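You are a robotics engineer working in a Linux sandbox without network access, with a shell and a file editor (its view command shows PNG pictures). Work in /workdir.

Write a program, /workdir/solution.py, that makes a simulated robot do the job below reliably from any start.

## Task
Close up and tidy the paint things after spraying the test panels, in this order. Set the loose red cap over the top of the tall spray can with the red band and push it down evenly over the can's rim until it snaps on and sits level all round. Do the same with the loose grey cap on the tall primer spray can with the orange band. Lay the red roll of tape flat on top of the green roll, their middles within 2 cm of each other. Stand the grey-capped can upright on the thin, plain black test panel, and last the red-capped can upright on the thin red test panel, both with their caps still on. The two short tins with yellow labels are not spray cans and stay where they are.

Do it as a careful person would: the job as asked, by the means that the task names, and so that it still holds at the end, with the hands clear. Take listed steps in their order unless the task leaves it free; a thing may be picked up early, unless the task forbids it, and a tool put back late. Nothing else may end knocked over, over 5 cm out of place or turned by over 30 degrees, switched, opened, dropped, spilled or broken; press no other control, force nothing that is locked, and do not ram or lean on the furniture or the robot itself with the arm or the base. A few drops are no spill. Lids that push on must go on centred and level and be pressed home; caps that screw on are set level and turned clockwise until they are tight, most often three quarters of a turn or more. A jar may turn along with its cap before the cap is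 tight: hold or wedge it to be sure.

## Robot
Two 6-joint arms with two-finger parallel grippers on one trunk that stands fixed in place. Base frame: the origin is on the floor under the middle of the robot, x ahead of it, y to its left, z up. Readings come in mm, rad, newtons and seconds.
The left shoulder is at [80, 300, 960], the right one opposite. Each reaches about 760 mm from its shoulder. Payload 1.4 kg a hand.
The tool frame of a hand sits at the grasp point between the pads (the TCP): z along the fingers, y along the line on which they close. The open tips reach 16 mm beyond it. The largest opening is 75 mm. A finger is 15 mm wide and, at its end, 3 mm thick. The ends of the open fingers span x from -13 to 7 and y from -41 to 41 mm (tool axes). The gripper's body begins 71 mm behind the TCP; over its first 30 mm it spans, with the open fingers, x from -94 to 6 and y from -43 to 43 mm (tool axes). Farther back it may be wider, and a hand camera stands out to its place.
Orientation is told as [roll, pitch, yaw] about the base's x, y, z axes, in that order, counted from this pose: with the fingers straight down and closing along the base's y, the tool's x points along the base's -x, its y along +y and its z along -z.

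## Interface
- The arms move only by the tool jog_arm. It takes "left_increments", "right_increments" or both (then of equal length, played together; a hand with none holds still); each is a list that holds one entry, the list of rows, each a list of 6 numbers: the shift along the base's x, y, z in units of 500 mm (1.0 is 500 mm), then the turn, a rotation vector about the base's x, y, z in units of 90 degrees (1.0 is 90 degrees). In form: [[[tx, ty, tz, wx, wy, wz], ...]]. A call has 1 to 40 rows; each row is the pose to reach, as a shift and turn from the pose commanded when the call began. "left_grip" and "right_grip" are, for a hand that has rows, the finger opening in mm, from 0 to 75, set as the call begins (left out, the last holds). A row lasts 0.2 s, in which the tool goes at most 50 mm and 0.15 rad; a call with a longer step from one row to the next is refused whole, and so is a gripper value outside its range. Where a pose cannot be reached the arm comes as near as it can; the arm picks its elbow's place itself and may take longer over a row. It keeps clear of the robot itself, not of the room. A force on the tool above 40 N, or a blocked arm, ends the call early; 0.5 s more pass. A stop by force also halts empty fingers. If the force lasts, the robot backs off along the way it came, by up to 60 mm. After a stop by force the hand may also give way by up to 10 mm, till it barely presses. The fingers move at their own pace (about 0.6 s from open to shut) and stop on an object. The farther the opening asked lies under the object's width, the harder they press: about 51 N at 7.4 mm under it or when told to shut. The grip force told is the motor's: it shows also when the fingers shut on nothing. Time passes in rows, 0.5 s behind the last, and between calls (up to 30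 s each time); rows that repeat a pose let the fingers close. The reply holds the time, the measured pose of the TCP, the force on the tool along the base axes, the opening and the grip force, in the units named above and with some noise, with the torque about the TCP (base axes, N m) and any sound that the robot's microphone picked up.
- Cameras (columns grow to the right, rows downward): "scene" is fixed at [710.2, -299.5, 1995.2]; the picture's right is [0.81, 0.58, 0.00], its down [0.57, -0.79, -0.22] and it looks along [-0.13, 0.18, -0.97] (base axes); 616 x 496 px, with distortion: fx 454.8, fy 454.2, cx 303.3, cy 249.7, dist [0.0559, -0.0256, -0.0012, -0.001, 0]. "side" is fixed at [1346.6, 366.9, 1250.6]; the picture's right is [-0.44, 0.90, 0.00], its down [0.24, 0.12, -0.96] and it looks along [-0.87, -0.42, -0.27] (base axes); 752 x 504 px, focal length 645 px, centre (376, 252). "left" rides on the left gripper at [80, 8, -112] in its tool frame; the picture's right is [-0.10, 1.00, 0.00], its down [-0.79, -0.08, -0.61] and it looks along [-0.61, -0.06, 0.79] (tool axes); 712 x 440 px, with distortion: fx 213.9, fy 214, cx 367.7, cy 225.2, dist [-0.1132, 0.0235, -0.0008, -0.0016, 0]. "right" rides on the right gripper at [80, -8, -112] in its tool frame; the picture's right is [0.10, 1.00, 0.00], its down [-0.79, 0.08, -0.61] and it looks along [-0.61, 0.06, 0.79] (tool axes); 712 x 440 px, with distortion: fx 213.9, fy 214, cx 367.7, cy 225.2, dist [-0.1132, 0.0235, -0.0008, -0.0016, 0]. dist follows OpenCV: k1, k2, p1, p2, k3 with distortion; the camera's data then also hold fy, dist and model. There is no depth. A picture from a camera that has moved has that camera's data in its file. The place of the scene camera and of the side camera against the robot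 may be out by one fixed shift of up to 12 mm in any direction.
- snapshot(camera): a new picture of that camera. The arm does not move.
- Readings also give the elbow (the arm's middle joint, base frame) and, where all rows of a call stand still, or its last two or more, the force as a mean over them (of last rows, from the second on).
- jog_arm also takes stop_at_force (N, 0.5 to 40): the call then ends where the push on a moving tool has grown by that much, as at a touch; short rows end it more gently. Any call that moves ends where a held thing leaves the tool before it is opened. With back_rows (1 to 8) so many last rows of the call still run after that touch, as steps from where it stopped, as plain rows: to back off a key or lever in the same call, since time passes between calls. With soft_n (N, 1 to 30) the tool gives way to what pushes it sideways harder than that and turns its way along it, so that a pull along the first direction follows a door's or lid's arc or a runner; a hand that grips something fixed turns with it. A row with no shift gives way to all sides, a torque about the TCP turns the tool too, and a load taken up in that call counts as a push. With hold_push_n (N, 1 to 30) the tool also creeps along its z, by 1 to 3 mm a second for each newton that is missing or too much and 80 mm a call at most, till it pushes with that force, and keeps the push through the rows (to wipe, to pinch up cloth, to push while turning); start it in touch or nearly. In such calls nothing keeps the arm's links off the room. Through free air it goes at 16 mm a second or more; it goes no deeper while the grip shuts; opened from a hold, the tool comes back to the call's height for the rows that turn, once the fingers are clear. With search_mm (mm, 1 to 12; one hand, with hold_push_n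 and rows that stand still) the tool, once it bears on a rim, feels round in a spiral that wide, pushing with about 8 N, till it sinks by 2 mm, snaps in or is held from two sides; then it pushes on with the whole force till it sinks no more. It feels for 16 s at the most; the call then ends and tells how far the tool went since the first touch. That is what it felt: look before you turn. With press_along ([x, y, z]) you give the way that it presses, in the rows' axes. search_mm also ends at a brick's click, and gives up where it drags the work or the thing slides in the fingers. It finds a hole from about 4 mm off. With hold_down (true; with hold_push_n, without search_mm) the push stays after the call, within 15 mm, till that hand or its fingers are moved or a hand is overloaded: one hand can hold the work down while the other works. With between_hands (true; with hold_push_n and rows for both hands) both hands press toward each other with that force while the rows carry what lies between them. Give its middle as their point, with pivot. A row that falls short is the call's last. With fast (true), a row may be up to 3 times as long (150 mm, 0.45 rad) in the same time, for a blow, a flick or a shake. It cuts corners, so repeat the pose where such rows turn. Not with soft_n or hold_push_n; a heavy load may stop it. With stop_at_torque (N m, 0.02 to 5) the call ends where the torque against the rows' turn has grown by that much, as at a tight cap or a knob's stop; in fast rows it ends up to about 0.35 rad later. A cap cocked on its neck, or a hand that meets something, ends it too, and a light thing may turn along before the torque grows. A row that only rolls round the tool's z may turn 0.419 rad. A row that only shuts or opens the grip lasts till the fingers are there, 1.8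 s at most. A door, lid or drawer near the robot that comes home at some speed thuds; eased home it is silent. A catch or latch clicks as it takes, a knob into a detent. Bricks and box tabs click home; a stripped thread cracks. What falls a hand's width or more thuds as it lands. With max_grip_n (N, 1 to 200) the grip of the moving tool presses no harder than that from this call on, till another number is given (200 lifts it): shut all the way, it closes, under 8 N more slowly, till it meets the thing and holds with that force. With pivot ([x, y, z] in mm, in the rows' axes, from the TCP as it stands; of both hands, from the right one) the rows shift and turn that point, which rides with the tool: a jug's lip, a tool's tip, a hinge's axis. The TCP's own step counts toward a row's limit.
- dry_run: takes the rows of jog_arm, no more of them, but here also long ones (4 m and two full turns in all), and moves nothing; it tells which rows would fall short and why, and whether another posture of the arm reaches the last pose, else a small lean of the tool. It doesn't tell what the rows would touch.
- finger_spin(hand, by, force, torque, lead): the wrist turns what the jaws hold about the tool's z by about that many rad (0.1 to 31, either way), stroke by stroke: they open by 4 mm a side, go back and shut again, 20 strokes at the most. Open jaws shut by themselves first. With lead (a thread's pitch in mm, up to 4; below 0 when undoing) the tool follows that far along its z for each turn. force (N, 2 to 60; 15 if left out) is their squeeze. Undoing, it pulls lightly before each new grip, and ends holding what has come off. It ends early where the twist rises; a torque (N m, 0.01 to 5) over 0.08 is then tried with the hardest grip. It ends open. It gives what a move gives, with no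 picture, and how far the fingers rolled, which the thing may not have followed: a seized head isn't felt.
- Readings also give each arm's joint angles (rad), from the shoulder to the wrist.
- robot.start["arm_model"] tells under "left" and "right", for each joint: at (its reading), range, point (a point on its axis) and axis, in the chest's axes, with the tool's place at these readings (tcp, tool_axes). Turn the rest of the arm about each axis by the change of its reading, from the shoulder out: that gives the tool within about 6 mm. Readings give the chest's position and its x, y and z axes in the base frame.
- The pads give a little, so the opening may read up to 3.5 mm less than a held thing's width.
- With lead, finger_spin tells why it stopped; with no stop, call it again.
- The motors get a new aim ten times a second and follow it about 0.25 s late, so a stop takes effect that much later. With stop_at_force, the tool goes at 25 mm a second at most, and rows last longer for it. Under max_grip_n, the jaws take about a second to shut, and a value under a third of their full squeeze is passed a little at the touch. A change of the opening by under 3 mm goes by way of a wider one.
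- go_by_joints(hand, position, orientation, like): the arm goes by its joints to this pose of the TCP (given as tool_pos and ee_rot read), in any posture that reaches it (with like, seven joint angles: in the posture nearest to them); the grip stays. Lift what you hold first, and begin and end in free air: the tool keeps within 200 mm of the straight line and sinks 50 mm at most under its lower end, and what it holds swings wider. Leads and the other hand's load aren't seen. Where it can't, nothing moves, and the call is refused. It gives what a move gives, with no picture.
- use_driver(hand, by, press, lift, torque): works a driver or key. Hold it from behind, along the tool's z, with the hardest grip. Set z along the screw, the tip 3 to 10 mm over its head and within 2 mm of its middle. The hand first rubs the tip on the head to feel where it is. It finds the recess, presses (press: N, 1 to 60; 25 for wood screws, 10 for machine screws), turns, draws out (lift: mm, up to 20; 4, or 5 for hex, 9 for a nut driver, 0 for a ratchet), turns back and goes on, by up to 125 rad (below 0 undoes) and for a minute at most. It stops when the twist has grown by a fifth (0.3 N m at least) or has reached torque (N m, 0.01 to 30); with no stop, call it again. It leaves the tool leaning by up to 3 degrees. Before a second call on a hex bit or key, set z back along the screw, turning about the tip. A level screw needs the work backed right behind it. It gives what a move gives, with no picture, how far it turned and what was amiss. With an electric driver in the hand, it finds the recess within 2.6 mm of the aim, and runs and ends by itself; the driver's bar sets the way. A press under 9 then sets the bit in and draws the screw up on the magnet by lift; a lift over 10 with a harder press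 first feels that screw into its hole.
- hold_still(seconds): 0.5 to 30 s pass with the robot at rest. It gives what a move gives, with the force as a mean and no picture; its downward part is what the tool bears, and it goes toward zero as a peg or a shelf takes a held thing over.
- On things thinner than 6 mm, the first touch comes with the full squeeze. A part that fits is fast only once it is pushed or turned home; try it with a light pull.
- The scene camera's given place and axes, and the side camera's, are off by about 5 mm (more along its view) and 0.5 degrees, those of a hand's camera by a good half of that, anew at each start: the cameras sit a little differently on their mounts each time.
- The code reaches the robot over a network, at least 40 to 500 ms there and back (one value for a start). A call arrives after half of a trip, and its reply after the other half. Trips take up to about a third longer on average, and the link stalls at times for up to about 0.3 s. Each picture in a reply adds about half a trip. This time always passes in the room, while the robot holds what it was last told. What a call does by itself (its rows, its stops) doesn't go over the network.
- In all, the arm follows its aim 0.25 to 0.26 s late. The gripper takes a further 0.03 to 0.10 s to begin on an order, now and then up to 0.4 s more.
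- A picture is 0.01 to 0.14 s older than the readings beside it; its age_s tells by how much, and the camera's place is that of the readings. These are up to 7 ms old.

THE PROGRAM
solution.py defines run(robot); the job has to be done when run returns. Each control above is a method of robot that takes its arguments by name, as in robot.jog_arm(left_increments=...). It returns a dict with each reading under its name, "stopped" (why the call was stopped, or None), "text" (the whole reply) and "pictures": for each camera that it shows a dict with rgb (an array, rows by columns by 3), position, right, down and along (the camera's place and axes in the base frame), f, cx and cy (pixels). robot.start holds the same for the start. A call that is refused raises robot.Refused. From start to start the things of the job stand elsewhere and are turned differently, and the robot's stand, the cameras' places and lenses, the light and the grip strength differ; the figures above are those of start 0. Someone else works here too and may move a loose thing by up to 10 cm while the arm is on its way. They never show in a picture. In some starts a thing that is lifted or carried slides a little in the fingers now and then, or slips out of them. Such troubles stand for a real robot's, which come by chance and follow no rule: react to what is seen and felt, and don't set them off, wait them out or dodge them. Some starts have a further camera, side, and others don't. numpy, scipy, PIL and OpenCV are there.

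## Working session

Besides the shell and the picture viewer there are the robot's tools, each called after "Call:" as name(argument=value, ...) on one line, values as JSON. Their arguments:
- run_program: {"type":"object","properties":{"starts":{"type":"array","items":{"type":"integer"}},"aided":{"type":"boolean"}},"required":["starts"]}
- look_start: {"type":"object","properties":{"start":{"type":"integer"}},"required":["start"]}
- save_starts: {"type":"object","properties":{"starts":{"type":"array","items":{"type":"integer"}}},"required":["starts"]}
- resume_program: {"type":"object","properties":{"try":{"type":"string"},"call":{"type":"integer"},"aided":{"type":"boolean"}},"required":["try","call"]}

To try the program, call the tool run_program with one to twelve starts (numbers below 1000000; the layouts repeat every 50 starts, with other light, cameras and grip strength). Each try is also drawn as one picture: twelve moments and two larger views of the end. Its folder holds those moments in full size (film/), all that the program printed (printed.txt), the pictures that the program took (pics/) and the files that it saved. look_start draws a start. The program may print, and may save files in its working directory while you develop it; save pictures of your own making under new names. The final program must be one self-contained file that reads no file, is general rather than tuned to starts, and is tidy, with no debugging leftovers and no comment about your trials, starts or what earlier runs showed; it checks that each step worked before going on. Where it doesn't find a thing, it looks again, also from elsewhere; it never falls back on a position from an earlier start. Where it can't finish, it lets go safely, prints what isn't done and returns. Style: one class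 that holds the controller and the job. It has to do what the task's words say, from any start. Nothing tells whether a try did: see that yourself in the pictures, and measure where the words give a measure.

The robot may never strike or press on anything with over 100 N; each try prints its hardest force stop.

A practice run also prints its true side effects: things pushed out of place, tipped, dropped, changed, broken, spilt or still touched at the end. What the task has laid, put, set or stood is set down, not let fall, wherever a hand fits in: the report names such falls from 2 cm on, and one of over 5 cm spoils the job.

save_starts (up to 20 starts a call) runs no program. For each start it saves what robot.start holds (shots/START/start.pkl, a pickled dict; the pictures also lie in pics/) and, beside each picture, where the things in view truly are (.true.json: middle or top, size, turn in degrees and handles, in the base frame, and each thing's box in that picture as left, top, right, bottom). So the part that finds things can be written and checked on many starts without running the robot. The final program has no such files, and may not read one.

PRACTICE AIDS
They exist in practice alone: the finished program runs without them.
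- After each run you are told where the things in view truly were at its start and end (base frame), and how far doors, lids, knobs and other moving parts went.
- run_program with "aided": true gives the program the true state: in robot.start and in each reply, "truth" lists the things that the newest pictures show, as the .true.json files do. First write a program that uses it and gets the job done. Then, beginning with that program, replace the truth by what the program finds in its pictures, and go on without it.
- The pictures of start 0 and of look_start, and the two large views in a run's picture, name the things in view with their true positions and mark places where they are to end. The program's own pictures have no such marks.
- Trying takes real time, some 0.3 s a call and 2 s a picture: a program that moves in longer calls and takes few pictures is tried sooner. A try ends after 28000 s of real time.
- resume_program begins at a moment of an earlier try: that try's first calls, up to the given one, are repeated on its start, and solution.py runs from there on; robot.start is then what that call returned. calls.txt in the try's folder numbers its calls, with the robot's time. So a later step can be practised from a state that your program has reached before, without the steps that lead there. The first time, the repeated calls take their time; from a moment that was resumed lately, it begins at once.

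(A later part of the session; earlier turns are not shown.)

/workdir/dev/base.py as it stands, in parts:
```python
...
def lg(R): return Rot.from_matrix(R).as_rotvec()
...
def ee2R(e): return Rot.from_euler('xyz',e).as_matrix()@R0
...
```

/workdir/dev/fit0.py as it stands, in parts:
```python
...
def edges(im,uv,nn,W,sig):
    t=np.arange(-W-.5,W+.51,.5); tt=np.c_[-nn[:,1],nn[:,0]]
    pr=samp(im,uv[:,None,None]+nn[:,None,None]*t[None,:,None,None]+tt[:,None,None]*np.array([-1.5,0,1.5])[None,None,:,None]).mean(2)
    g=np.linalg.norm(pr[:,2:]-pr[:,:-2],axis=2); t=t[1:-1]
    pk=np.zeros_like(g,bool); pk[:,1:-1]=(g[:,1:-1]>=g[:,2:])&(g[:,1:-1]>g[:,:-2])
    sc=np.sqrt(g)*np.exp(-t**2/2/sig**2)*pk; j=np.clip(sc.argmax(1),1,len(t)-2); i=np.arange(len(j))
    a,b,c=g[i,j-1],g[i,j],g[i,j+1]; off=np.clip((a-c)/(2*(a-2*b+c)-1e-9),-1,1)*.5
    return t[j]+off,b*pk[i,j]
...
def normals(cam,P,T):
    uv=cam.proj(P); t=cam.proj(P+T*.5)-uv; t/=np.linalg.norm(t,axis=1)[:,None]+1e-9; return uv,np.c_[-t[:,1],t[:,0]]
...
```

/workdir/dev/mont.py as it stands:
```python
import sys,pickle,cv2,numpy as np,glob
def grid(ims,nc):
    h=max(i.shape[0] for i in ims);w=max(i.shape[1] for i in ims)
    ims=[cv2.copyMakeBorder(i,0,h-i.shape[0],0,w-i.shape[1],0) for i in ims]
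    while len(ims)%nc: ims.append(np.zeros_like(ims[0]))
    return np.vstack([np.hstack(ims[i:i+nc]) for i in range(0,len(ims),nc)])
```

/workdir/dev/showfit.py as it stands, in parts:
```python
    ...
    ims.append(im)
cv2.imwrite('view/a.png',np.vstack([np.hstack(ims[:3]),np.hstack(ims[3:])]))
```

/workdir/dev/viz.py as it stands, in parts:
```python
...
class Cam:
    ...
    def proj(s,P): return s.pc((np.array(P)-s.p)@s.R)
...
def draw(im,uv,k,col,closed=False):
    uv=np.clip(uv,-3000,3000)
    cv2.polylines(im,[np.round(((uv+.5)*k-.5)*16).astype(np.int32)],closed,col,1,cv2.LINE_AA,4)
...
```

```bash
cd /workdir; python -c "
import sys; sys.path.insert(0,'dev')
from base import *
np.set_printoptions(precision=1)
for st,hh in ((1,'left'),(4,'right')):
  o=pickle.load(open(f'runs/010_start{st}/out.pkl','rb'))
  for h,a,qc,qr,pr,pc,t in o:
    if h==hh: print(st,h[0],'%5.2f'%a,((qr-qc)*1000)[[0,1,3,4,5,6]],pr[0]-pc[0],np.degrees(lg(pr[1]@pc[1].T)),t)
"
cat tools_layout.py | head -30
```

```text
1 l  0.00 [ -3.7  -6.1  13.3   5.  -11.9  -4.8] [-2.9  0.4 -4.2] [ 0.1  0.7 -0.5] 7.3
1 l  0.01 [-3.7 -4.1  1.3 -2.  -3.9  1.2] [-0.6  0.9  1.5] [-0.2 -0.2  0.1] 8.2
1 l  0.02 [-4.7 -8.1 -1.7 -5.  -8.9 -3.8] [-0.2  1.4  5.8] [-0.1 -0.9 -0.2] 9.3
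1 l  0.03 [ -2.7  -9.1  -1.7 -10.   -4.9  -1.8] [-0.1  0.2  7.1] [-0.2 -1.2 -0.2] 10.2
1 l  0.04 [ -4.7  -9.1  -4.7 -11.  -11.9  -4.8] [0.5 0.7 8.4] [-0.3 -1.4 -0.4] 11.3
1 l  0.06 [-2.7 -5.1 -7.7 -5.  -8.9 -3.8] [ 1.1 -0.4  6.6] [-0.2 -0.9 -0.3] 12.2
1 l  0.05 [-0.7 -0.1 -4.7  4.  -0.9  4.2] [-0.1  0.1  1. ] [-0.2 -0.   0.1] 13.3
1 l  0.04 [0.3 4.9 0.3 8.  2.1 7.2] [-0.1 -0.6 -3.8] [-0.2  0.7  0.3] 14.3
1 l  0.03 [ 0.3  9.9  5.3 13.   0.1  9.2] [-1.  -0.7 -9.2] [-0.1  1.6  0.1] 15.3
1 l  0.02 [ 3.3  9.9  7.3 13.   7.1  8.2] [-1.  -1.1 -9.8] [-0.   1.6  0.2] 16.3
1 l  0.01 [ 1.3 10.9 10.3 12.   1.1  6.2] [ -0.7  -0.8 -11.9] [-0.   1.9  0.1] 17.4
1 l  0.00 [ 5.3 10.9 10.3  6.   7.1  5.2] [  0.1  -1.2 -10.7] [0.2 1.5 0.3] 18.3
1 l -0.02 [ 2.3 10.9  6.3  7.   1.1  4.2] [ 0.9 -1.5 -8.8] [-0.1  1.3 -0.1] 19.4
1 l -0.05 [ 5.3 12.9  3.3 16.   7.1  5.2] [  0.9  -1.9 -11.1] [0.1 1.8 0.1] 20.4
1 l  0.00 [ -1.7 -10.1  -3.7 -15.   -4.9  -2.8] [0.  0.6 9.5] [-0.2 -1.6 -0. ] 21.5
1 l  0.00 [ -1.7 -10.1  -3.7 -11.   -4.9  -2.8] [-0.3  0.2  8.5] [-0.2 -1.4 -0.2] 22.4
1 l  0.00 [  1.5 -14.   14.3  13.3   0.8   2.8] [-4.5 -0.5 -2.2] [-0.   0.8  0. ] 25.8
1 l  0.01 [ -0.5 -11.    4.3   3.3  -2.2   1.8] [-2.2 -0.1  2.9] [-0.1 -0.2  0. ] 26.8
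1 l  0.02 [-3.5 -9.  -0.7 -4.7 -5.2 -6.2] [-1.   1.9  6.5] [ 0.2 -0.8 -0.1] 27.9
1 l  0.03 [-1.5 -8.  -5.7 -2.7 -5.2 -4.2] [-0.3  0.9  7.6] [ 0.1 -0.9 -0.1] 28.8
1 l  0.04 [ -2.5 -10.   -9.7  -0.7  -4.2  -7.2] [-0.7  1.1 10.9] [ 0.2 -1.2 -0.2] 29.9
1 l  0.06 [ -5.5  -9.  -12.7  -4.7 -14.2  -3.2] [ 0.5  0.7 12.3] [-0.2 -1.5 -0.6] 30.8
1 l  0.05 [-0.5 -4.  -8.7  6.3 -4.2  3.8] [-0.8  0.   4.9] [-0.3 -0.3 -0.1] 31.9
1 l  0.04 [ 0.5  1.  -3.7  9.3 -1.2  4.8] [-0.4 -0.8 -0.7] [-0.2  0.3 -0. ] 32.8
1 l  0.03 [ 3.5  4.   2.3  5.3 -1.2  2.8] [-0.2 -2.1 -5.1] [-0.1  0.7 -0.3] 34.0
1 l  0.02 [5.5 9.  4.3 7.3 1.8 1.8] [ 0.3 -2.8 -9.1] [ 0.1  1.1 -0.1] 35.0
1 l  0.01 [ 1.5 14.   7.3 12.3 -0.2  4.8] [  0.6  -2.  -13.7] [-0.1  1.9 -0.2] 36.1
1 l  0.00 [ 1.5 15.   9.3  4.3 -3.2  6.8] [  1.8  -1.4 -14.9] [-0.2  1.7 -0.1] 37.0
1 l -0.02 [-0.5 13.  12.3  5.3 -0.2  8.8] [  1.6  -0.8 -15.4] [-0.3  1.9 -0.1] 38.1
1 l -0.05 [ 2.5 16.  13.3  5.3  1.8  2.8] [  2.8  -1.7 -16.2] [ 0.   1.9 -0.1] 39.0
1 l  0.00 [ -2.5  -7.  -13.7   1.3  -4.2  -6.2] [-0.8  1.  11. ] [ 0.2 -1.2 -0.1] 40.1
1 l  0.00 [ -2.5  -7.  -13.7   1.3  -4.2  -6.2] [-0.8  0.9 10.8] [ 0.2 -1.1 -0.2] 41.1
4 r  0.00 [ -1.6 -10.1  12.5  14.8  -0.8  -2.7] [-4.4 -1.4 -4.6] [-0.3  1.   0. ] 8.2
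4 r  0.01 [ -1.6 -10.1   7.5  -0.2  -2.8  -4.7] [-2.1 -1.4  1.2] [-0.1 -0.2  0. ] 9.6
4 r  0.02 [-1.6 -4.1  0.5 -3.2  1.2 -3.7] [-0.2 -0.9  2.6] [-0.2 -0.4 -0.1] 11.0
4 r  0.03 [-2.6 -7.1 -4.5 -3.2 -2.8 -3.7] [-0.1 -1.4  5.5] [-0.  -0.8 -0. ] 12.2
4 r  0.04 [ 0.4 -4.1 -6.5 -4.2  4.2 -2.7] [ 0.7 -0.5  5. ] [-0.1 -0.8 -0.1] 13.6
4 r  0.06 [  1.4  -7.1  -4.5 -10.2   5.2  -0.7] [0.8 0.2 6.7] [ 0.1 -1.2 -0.1] 14.8
4 r  0.05 [ 2.4 -0.1  2.5 -3.2  5.2  8.3] [ 0.2  0.5 -0.2] [ 0.3 -0.1 -0.4] 16.2
4 r  0.04 [ 6.4  2.9  7.5  6.8 11.2  5.3] [-1.1  1.  -6.3] [-0.2  1.  -0.4] 17.4
4 r  0.03 [2.4 7.9 7.5 7.8 2.2 2.3] [-0.4  0.6 -8.6] [-0.1  1.4 -0. ] 18.8
4 r  0.02 [ 0.4  7.9 12.5  5.8  0.2  8.3] [-0.7  0.7 -9.7] [ 0.2  1.4 -0.1] 20.0
4 r  0.01 [1.4 9.9 8.5 8.8 1.2 8.3] [-0.5  0.9 -9.8] [ 0.1  1.5 -0.1] 21.4
4 r  0.00 [ 5.4 10.9  6.5 11.8  6.2  7.3] [ -0.2   1.5 -10.9] [ 0.   1.7 -0.2] 22.6
4 r -0.02 [ 1.4  6.9  9.5 13.8  5.2  6.3] [ -0.8   0.  -10.5] [-0.   1.7 -0.3] 24.0
4 r -0.05 [ 2.4  4.9 14.5  8.8  0.2  1.3] [ -0.8   0.7 -10.5] [-0.1  1.5  0.1] 25.2
4 r  0.00 [-10.6 -13.1   3.5 -15.2  -7.8  -8.7] [-0.6 -4.1  7.3] [-0.1 -1.4 -0. ] 26.9
4 r  0.00 [-10.6 -12.1   3.5 -13.2  -7.8  -8.7] [-0.7 -3.8  6.9] [-0.1 -1.3  0.1] 28.2
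4 r  0.00 [ 3.6 -8.9  7.4 15.2  8.   4.8] [-3.6  0.8 -2.3] [ 0.1  0.8 -0.2] 32.1
4 r  0.01 [ -1.4 -10.9   2.4   3.2  -2.   -3.2] [-2.4 -0.9  4.6] [-0.1 -0.3  0.1] 33.3
4 r  0.02 [ -5.4 -15.9   6.4  -8.8  -3.   -5.2] [-2.4 -2.8  7.9] [-0.1 -1.   0. ] 34.7
4 r  0.03 [ -6.4 -16.9  11.4 -11.8  -5.   -2.2] [-2.5 -3.2  6.5] [ 0.  -0.9 -0.1] 35.9
4 r  0.04 [-4.4 -9.9  6.4 -9.8 -1.  -5.2] [-1.3 -2.5  4.5] [-0.2 -0.7 -0.1] 37.3
4 r  0.06 [ -5.4 -15.9  -1.6  -6.8  -7.   -4.2] [-1.3 -3.  11.3] [ 0.1 -1.3 -0. ] 38.5
4 r  0.05 [ -2.4 -10.9   5.4   3.2   3.    1.8] [-2.2 -1.8  4.1] [ 0.1 -0.3 -0.3] 40.0
4 r  0.04 [-1.4 -5.9  8.4  9.2  5.   4.8] [-2.8 -1.3 -2.5] [ 0.1  0.7 -0.2] 41.3
4 r  0.03 [ 3.6 -0.9  9.4  9.2  4.   7.8] [-2.   1.2 -5.3] [ 0.2  0.9 -0.2] 42.7
4 r  0.02 [3.6 2.1 7.4 5.2 4.  3.8] [-1.   1.7 -6.4] [ 0.1  0.9 -0.1] 43.9
4 r  0.01 [ 3.6  7.1  5.4  8.2 -0.   8.8] [ 0.2  2.3 -8.4] [0.4 1.1 0.1] 45.4
4 r  0.00 [ 8.6 12.1  0.4  9.2 11.   4.8] [ 0.8  3.1 -9.4] [ 0.   1.3 -0.2] 46.7
4 r -0.02 [ 4.6 15.1  8.4  8.2  4.   5.8] [  1.8   2.4 -15.2] [0.1 1.8 0. ] 48.2
4 r -0.05 [ 5.6  9.1 15.4  7.2  9.   5.8] [  0.9   1.8 -13.6] [ 0.2  1.7 -0.1] 49.4
4 r  0.00 [ -9.4 -13.9 -13.6  -2.8 -11.  -11.2] [-1.4 -3.7 15.2] [-0.3 -1.7  0.3] 50.8
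4 r  0.00 [ -9.4 -12.9 -13.6  -2.8 -11.  -11.2] [-1.3 -3.7 13.8] [-0.3 -1.6  0.2] 52.0
import json,glob,pickle,os
for s in range(40):
    t=json.load(open(f'shots/{s}/pics/000_scene.true.json'))['things']
    st=pickle.load(open(f'shots/{s}/start.pkl','rb'))
    out=[]
    for o in t:
        if o['name'] in('read button',): continue
        c=o['centre']
        out.append(f"{o['name'].split()[-1][:4]}({c[0]:.0f},{c[1]:.0f}"+(f",{o['yaw']:.0f}" if 'panel' in o['name'] else '')+")")
    print(s,list(st['pictures']), set(tuple(o['foot_top_z']) for o in t if 'can' in o['name']),set(tuple(o['size']) for o in t if o['name'] in('spray can','lid','insulating tape')))
    print('   ',' '.join(out))
    p=st['pictures']['scene']; print('    scene',p['position'],p['along'],p['f'],p['rgb'].shape, st['left_tool_pos'], st['chest position'])
```

```bash
cd /workdir; df -h . | tail -1; python -c "
import sys; sys.path.insert(0,'dev')
from viz import *
import glob
from mont import grid
# finger silhouettes: mean picture per hand, and crop for shapes
for h in ('left','right'):
    ims=[]
    for f in sorted(glob.glob('runs/009*/log.pkl')):
        L=pickle.load(open(f,'rb'))
        for t,r in L[1:]:
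            if 'left_tool_pos' in r: last=r
            if h in r['pictures']:
                p=r['pictures'][h]; c=Cam(p); R=ee2R(last[h+'_ee_rot']); t0=np.array(last[h+'_tool_pos'])
                im=cv2.resize(p['rgb'][...,::-1],None,fx=5,fy=5,interpolation=cv2.INTER_CUBIC)
                im=(255*(im/255.)**.6).astype(np.uint8)
                for sg in (1,-1):
                    for P in ([[7,37.5,16],[-13,37.5,16],[-13,40.5,16],[7,40.5,16],[7,37.5,16]],[[7,37.5,16],[7,37.5,-70]],[[-2,37.5,0],[2,37.5,0]]):
                        P=np.array(P)*[1,sg,1]
                        draw(im,c.proj(t0+P@R.T),5,(0,255,0))
                ims.append(im[170*5:310*5,(270-10*(h=='right'))*5:(480-10*(h=='right'))*5])
                print(h,(c.p-t0)@R,np.degrees(lg(R.T@c.R)),p['f'],p['cx'],p['cy'],p['dist'],last[h+'_gripper_width'])
    cv2.imwrite(f'view/{h}.png',grid(ims[:4],2))
"
```

```text
/dev/vda        252G  2.1G   80G   3% /
left [  80.26    7.98 -110.89] [-28.53 -31.48  91.78] 213.9 367.7 225.2 [-0.11  0.02 -0.   -0.    0.  ] 75.1
left [  80.18    7.28 -111.25] [-28.42 -31.5   91.83] 213.9 367.7 225.2 [-0.11  0.02 -0.   -0.    0.  ] 75.0
left [  80.69    7.43 -111.29] [-28.36 -31.44  91.76] 213.9 367.7 225.2 [-0.11  0.02 -0.   -0.    0.  ] 75.0
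left [  80.33    7.74 -111.37] [-28.32 -31.3   91.75] 213.9 367.7 225.2 [-0.11  0.02 -0.   -0.    0.  ] 75.2
left [  80.61    7.75 -111.35] [-28.54 -31.46  91.72] 213.9 367.7 225.2 [-0.11  0.02 -0.   -0.    0.  ] 74.9
left [  80.29    7.95 -111.33] [-28.43 -31.34  91.82] 213.9 367.7 225.2 [-0.11  0.02 -0.   -0.    0.  ] 75.0
left [  80.76    7.92 -111.66] [-28.55 -31.27  91.86] 213.9 367.7 225.2 [-0.11  0.02 -0.   -0.    0.  ] 75.3
left [  80.3     7.76 -111.29] [-28.48 -31.43  91.68] 213.9 367.7 225.2 [-0.11  0.02 -0.   -0.    0.  ] 75.0
left [  80.38    7.91 -111.22] [-28.35 -31.42  91.75] 213.9 367.7 225.2 [-0.11  0.02 -0.   -0.    0.  ] 74.9
left [  80.35    7.65 -110.95] [-28.45 -31.37  91.85] 213.9 367.7 225.2 [-0.11  0.02 -0.   -0.    0.  ] 74.9
left [  80.15    8.09 -111.34] [-28.46 -31.37  91.73] 213.9 367.7 225.2 [-0.11  0.02 -0.   -0.    0.  ] 74.7
left [  80.25    6.9  -111.03] [-28.41 -31.43  91.9 ] 213.9 367.7 225.2 [-0.11  0.02 -0.   -0.    0.  ] 75.1
right [  80.76   -7.43 -111.27] [-30.73 -27.68  80.98] 213.9 367.7 225.2 [-0.11  0.02 -0.   -0.    0.  ] 74.9
right [  81.01   -8.04 -110.66] [-30.63 -27.76  81.08] 213.9 367.7 225.2 [-0.11  0.02 -0.   -0.    0.  ] 75.0
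right [  79.72   -7.77 -111.64] [-30.58 -27.62  81.01] 213.9 367.7 225.2 [-0.11  0.02 -0.   -0.    0.  ] 75.1
right [  81.08   -7.76 -110.99] [-30.49 -27.57  81.17] 213.9 367.7 225.2 [-0.11  0.02 -0.   -0.    0.  ] 75.3
right [  79.94   -7.71 -111.82] [-30.6  -27.84  81.07] 213.9 367.7 225.2 [-0.11  0.02 -0.   -0.    0.  ] 74.9
right [  79.96   -7.55 -111.66] [-30.73 -27.61  81.04] 213.9 367.7 225.2 [-0.11  0.02 -0.   -0.    0.  ] 75.0
right [  80.05   -8.01 -111.73] [-30.6  -27.69  81.21] 213.9 367.7 225.2 [-0.11  0.02 -0.   -0.    0.  ] 74.9
right [  80.91   -7.6  -111.27] [-30.75 -27.84  80.93] 213.9 367.7 225.2 [-0.11  0.02 -0.   -0.    0.  ] 75.1
right [  80.31   -7.64 -111.52] [-30.52 -27.7   81.08] 213.9 367.7 225.2 [-0.11  0.02 -0.   -0.    0.  ] 75.1
right [  79.9    -7.61 -111.63] [-30.61 -27.81  81.13] 213.9 367.7 225.2 [-0.11  0.02 -0.   -0.    0.  ] 75.2
right [  79.99   -7.76 -111.7 ] [-30.56 -27.75  81.09] 213.9 367.7 225.2 [-0.11  0.02 -0.   -0.    0.  ] 75.2
right [  79.8    -7.93 -111.32] [-30.57 -27.71  81.15] 213.9 367.7 225.2 [-0.11  0.02 -0.   -0.    0.  ] 75.1
```

View /workdir/view/left.png

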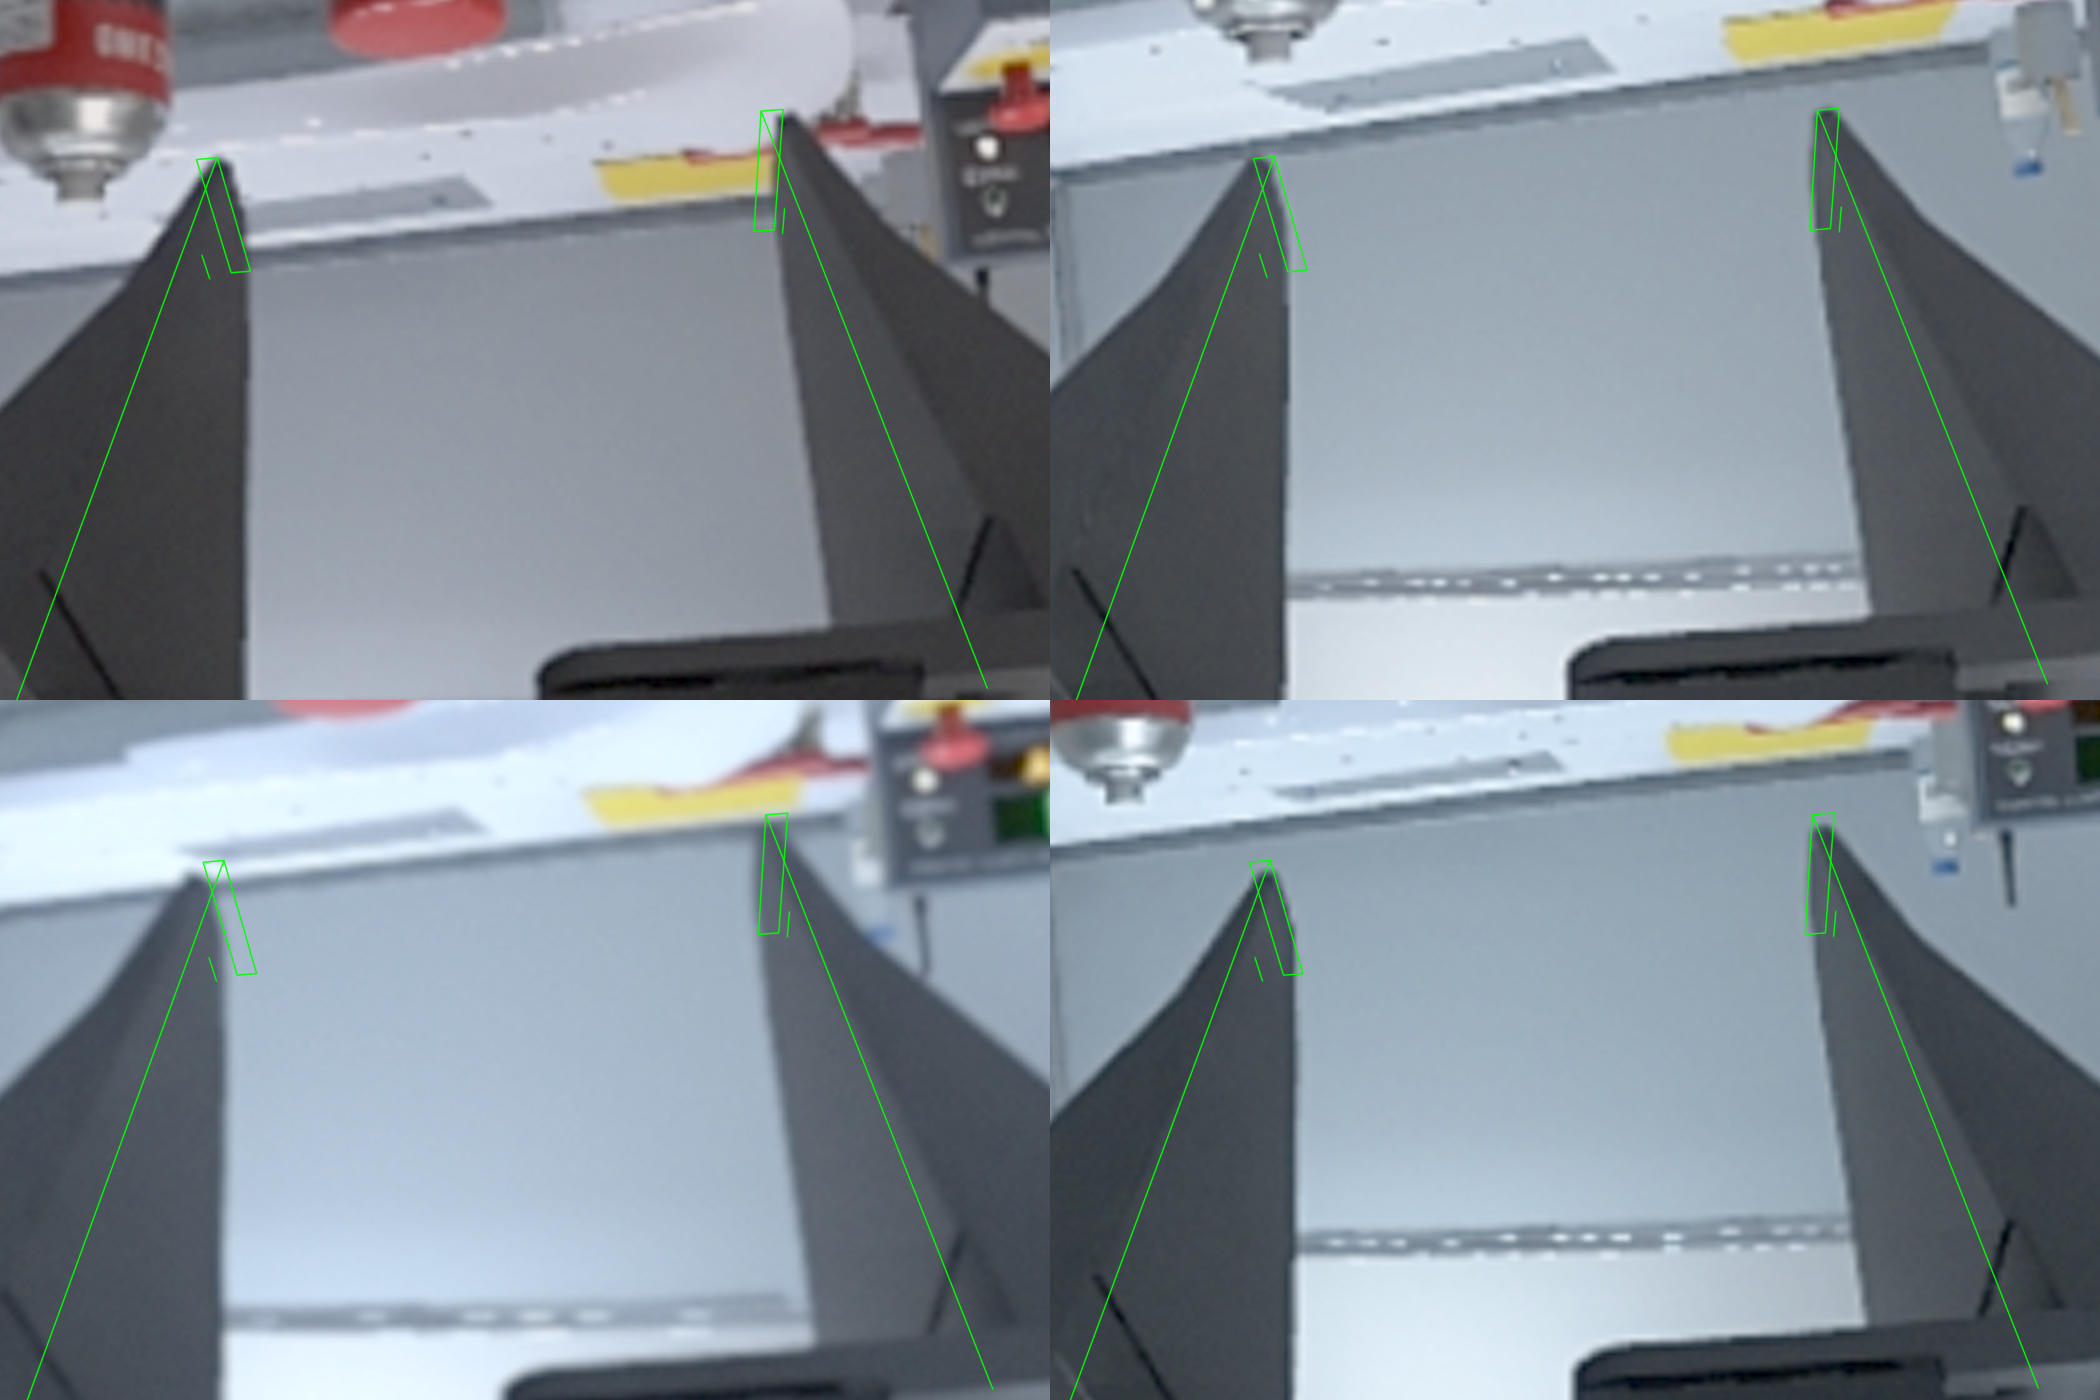

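```bash
cd /workdir; cat > dev/fing.py <<'E'
import sys; sys.path.insert(0,'dev')
from fit0 import *
import glob
from scipy.optimize import least_squares
from mont import grid
V=[]
for f in sorted(glob.glob('runs/009*/log.pkl')+glob.glob('runs/008*/log.pkl')):
    L=pickle.load(open(f,'rb')); seen=set()
    for t,r in L[1:]:
        if 'left_tool_pos' in r: last=r
        for h in('left','right'):
            if h in r['pictures'] and h not in seen:
                seen.add(h); c=Cam(r['pictures'][h]); R=ee2R(last[h+'_ee_rot']); t0=np.array(last[h+'_tool_pos'])
                c.p=np.array([80.3,7.7 if h=='left' else -7.7,-111.3]); c.R=R.T@c.R; V.append((h,c,f))
for h in('left','right'):
    m=Rot.from_matrix([c.R for hh,c,f in V if hh==h]).mean().as_matrix()
    for hh,c,f in V:
        if hh==h: c.R=m
def back(c,uv,axis,val):
    K=np.array([[c.f[0],0,c.c[0]],[0,c.f[1],c.c[1]],[0,0,1]]); x=cv2.undistortPoints(np.array([[uv]],float),K,c.d)[0,0]
    d=c.R@np.r_[x,1]; return c.p+d*(val-c.p[axis])/d[axis]
c=[c for h,c,f in V if h=='left' and '58' in f][0]
px=lambda a:(270+(a[0]-1050+.5)/5-.5,170+(a[1]+.5)/5-.5)
for a in [(1272,160),(1288,225),(1288,700)]: print(back(c,px(a),1,-37.5))
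for a in [(1820,110),(1812,180),(1868,610)]: print(back(c,px(a),1,37.5))
for a in [(1255,158),(1165,285),(1050,395),(1838,110),(1925,220),(2100,345)]: print(back(c,px(a),0,7),back(c,px(a),0,0))
for a in [(226,299),(529,294),(272,350),(490,360),(320,405),(445,400)]: print(a,back(c,a,0,7),back(c,a,2,-71))
pickle.dump(V,open('dev/fv.pkl','wb'))
# mean picture
for h in('left','right'):
    cv2.imwrite(f'view/{h}.png',cv2.resize((255*(np.mean([c.rgb for hh,c,f in V if hh==h],0)/255)**.6)[150:,180:580,::-1],None,fx=3,fy=3))
E
python dev/fing.py
```

```text
[  6.03 -37.5   16.97]
[ -4.38 -37.5   15.85]
[-43.07 -37.5  -37.13]
[ 9.88 37.5  11.26]
[-2.29 37.5  13.3 ]
[-35.92  37.5  -33.45]
[  7.   -39.57  16.29] [  0.   -44.09  28.47]
[  7.   -44.61 -11.86] [  0.   -49.61  -2.36]
[  7.   -52.51 -30.09] [  0.   -58.26 -22.33]
[ 7.   41.1  15.89] [ 0.   44.29 28.03]
[  7.    45.29 -10.87] [ 0.   48.88 -1.28]
[  7.    56.47 -34.14] [  0.    61.13 -26.77]
(226, 299) [  7.   -61.95 -61.32] [ 21.2  -48.46 -71.  ]
(529, 294) [  7.    63.12 -67.46] [ 12.91  58.65 -71.  ]
(272, 350) [  7.   -32.74 -82.67] [-22.86 -49.21 -71.  ]
(490, 360) [  7.    38.53 -88.95] [-51.86  63.29 -71.  ]
(320, 405) [  7.   -13.1  -98.46] [-149.78  -57.58  -71.  ]
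(445, 400) [  7.    22.2  -98.29] [-146.77   52.6   -71.  ][ WARN:0@0.689] global loadsave.cpp:1063 imwrite_ Unsupported depth image for selected encoder is fallbacked to CV_8U.
```

```bash
cd /workdir; cat > dev/fing2.py <<'E'
import sys; sys.path.insert(0,'dev')
from fit0 import *
from scipy.optimize import least_squares
from mont import grid
V=pickle.load(open('dev/fv.pkl','rb'))
def verts(m): return np.array([[m[0],37.5,-35],[m[1],37.5,16],[m[2],37.5,16],[m[2],40.5,16],m[3:6],m[6:9]])
def pts(m):
    v=verts(m);P=[];T=[]
    for a,b,n in zip(v[:-1],v[1:],(10,4,2,8,10)):
        t=np.linspace(.15,.85,n)[:,None]
        for sg in(1,-1): P.append((a+(b-a)*t)*[1,sg,1]);T.append(np.tile((b-a)/np.linalg.norm(b-a)*[1,sg,1],(n,1)))
    return np.vstack(P),np.vstack(T)
m=np.array([-40,-4,7,0,49,-2,-12,77,-50.])
sh=np.zeros((len(V),3))
ims=[cv2.GaussianBlur(c.rgb.astype(np.float32)/255,(0,0),.6) for h,c,f in V]
for W in(8,6,4,3,2,2):
    P,T=pts(m);obs=[]
    for (h,c,f),im,s in zip(V,ims,sh):
        uv,nn=normals(c,P+s,T); r,g=edges(im,uv,nn,W+1,W*.8); obs.append((uv+nn*r[:,None],nn,np.minimum(1,g/.08)))
    def res(x):
        P,T=pts(x[:9]);S=x[9:].reshape(-1,3)
        return np.concatenate([((c.proj(P+s)-o[0])*o[1]).sum(1)*o[2] for (h,c,f),s,o in zip(V,S,obs)]+[S.ravel()*.1,S[::2].mean(0)*5,S[1::2].mean(0)*5,(x[:9]-m)*.05])
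    o=least_squares(res,np.r_[m,sh.ravel()],loss='cauchy',f_scale=W*.25,max_nfev=15); m=o.x[:9]; sh=o.x[9:].reshape(-1,3)
    print(m,np.median(np.abs(o.fun)))
print(sh.mean(0),sh.std(0)); print(sh.T)
out=[]
for (h,c,f),s in list(zip(V,sh))[:4]:
    im=cv2.resize((255*(c.rgb[...,::-1]/255.)**.6).astype(np.uint8),None,fx=3,fy=3,interpolation=cv2.INTER_CUBIC)
    for sg in(1,-1):
        draw(im,c.proj(verts(m)*[1,sg,1]+s),3,(0,255,0))
    draw(im,c.proj(np.array([[-45,50,-40],[-12,80,-50],[-12,60,-75],[-5,25,-90],[-5,-25,-90],[-12,-60,-75],[-12,-80,-50],[-45,-50,-40],[-45,50,-40]])+s),3,(0,255,255))
    out.append(im[170*3:,190*3:560*3])
cv2.imwrite('view/a.png',cv2.resize(grid(out,2),None,fx=.75,fy=.75))
E
python dev/fing2.py
```

```text
[-40.85  -6.58   6.58   7.24  44.46  -9.66  22.29  40.61 -32.49] 0.2484420973301873
[-40.61  -6.74   6.61   7.62  44.27 -10.96  18.15  46.06 -33.58] 0.23892804908846316
[-40.65  -6.79   6.62   8.2   43.89 -11.81  -1.13  50.22  -8.25] 0.18600284449373738
[-40.55  -6.84   6.58   8.69  43.58 -12.48   2.45  50.53 -15.7 ] 0.14477359783861615
[-40.65  -6.9    6.53   8.53  43.53 -12.03   7.5   48.51 -21.81] 0.1412030182361094
[-40.66  -6.9    6.51   8.52  43.65 -12.56   8.04  48.27 -22.41] 0.14015017090117743
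[ 0.07  0.38 -0.43] [2.52 1.51 2.88]
[[-0.63 -1.5   3.4  -2.51  2.17  0.27 -5.31 -0.73 -3.49 -0.    7.03  2.88  0.33  2.4   0.86  0.35  0.25  1.42 -2.61 -4.12  0.94  0.96  1.13  1.32 -4.72 -2.63  0.06  2.86  1.41 -2.91 -0.04 -0.84
  -0.65  2.38  3.42 -0.56]
 [ 0.27  0.67  2.11  0.22 -1.93 -0.07 -0.24  0.05  1.34  4.34 -0.08  2.4   1.58  0.39  0.2  -0.05 -1.23  0.8   0.27 -1.52  3.21  1.38  0.7  -3.37 -1.6  -1.97 -0.47  2.7   1.98 -0.07 -0.4  -0.12
   0.5   1.2  -0.28  0.66]
 [ 4.58  2.45 -4.94  3.75 -1.49  1.61  0.55  0.55 -3.09 -1.24 -9.63 -1.71 -0.96  0.79 -0.59  4.21 -3.2   0.73  0.98  1.75 -0.33 -2.2  -2.34 -4.93 -0.71  0.33 -0.58 -1.68 -4.53  4.42 -0.9   1.9
   0.79  0.85 -2.43  1.87]]
```

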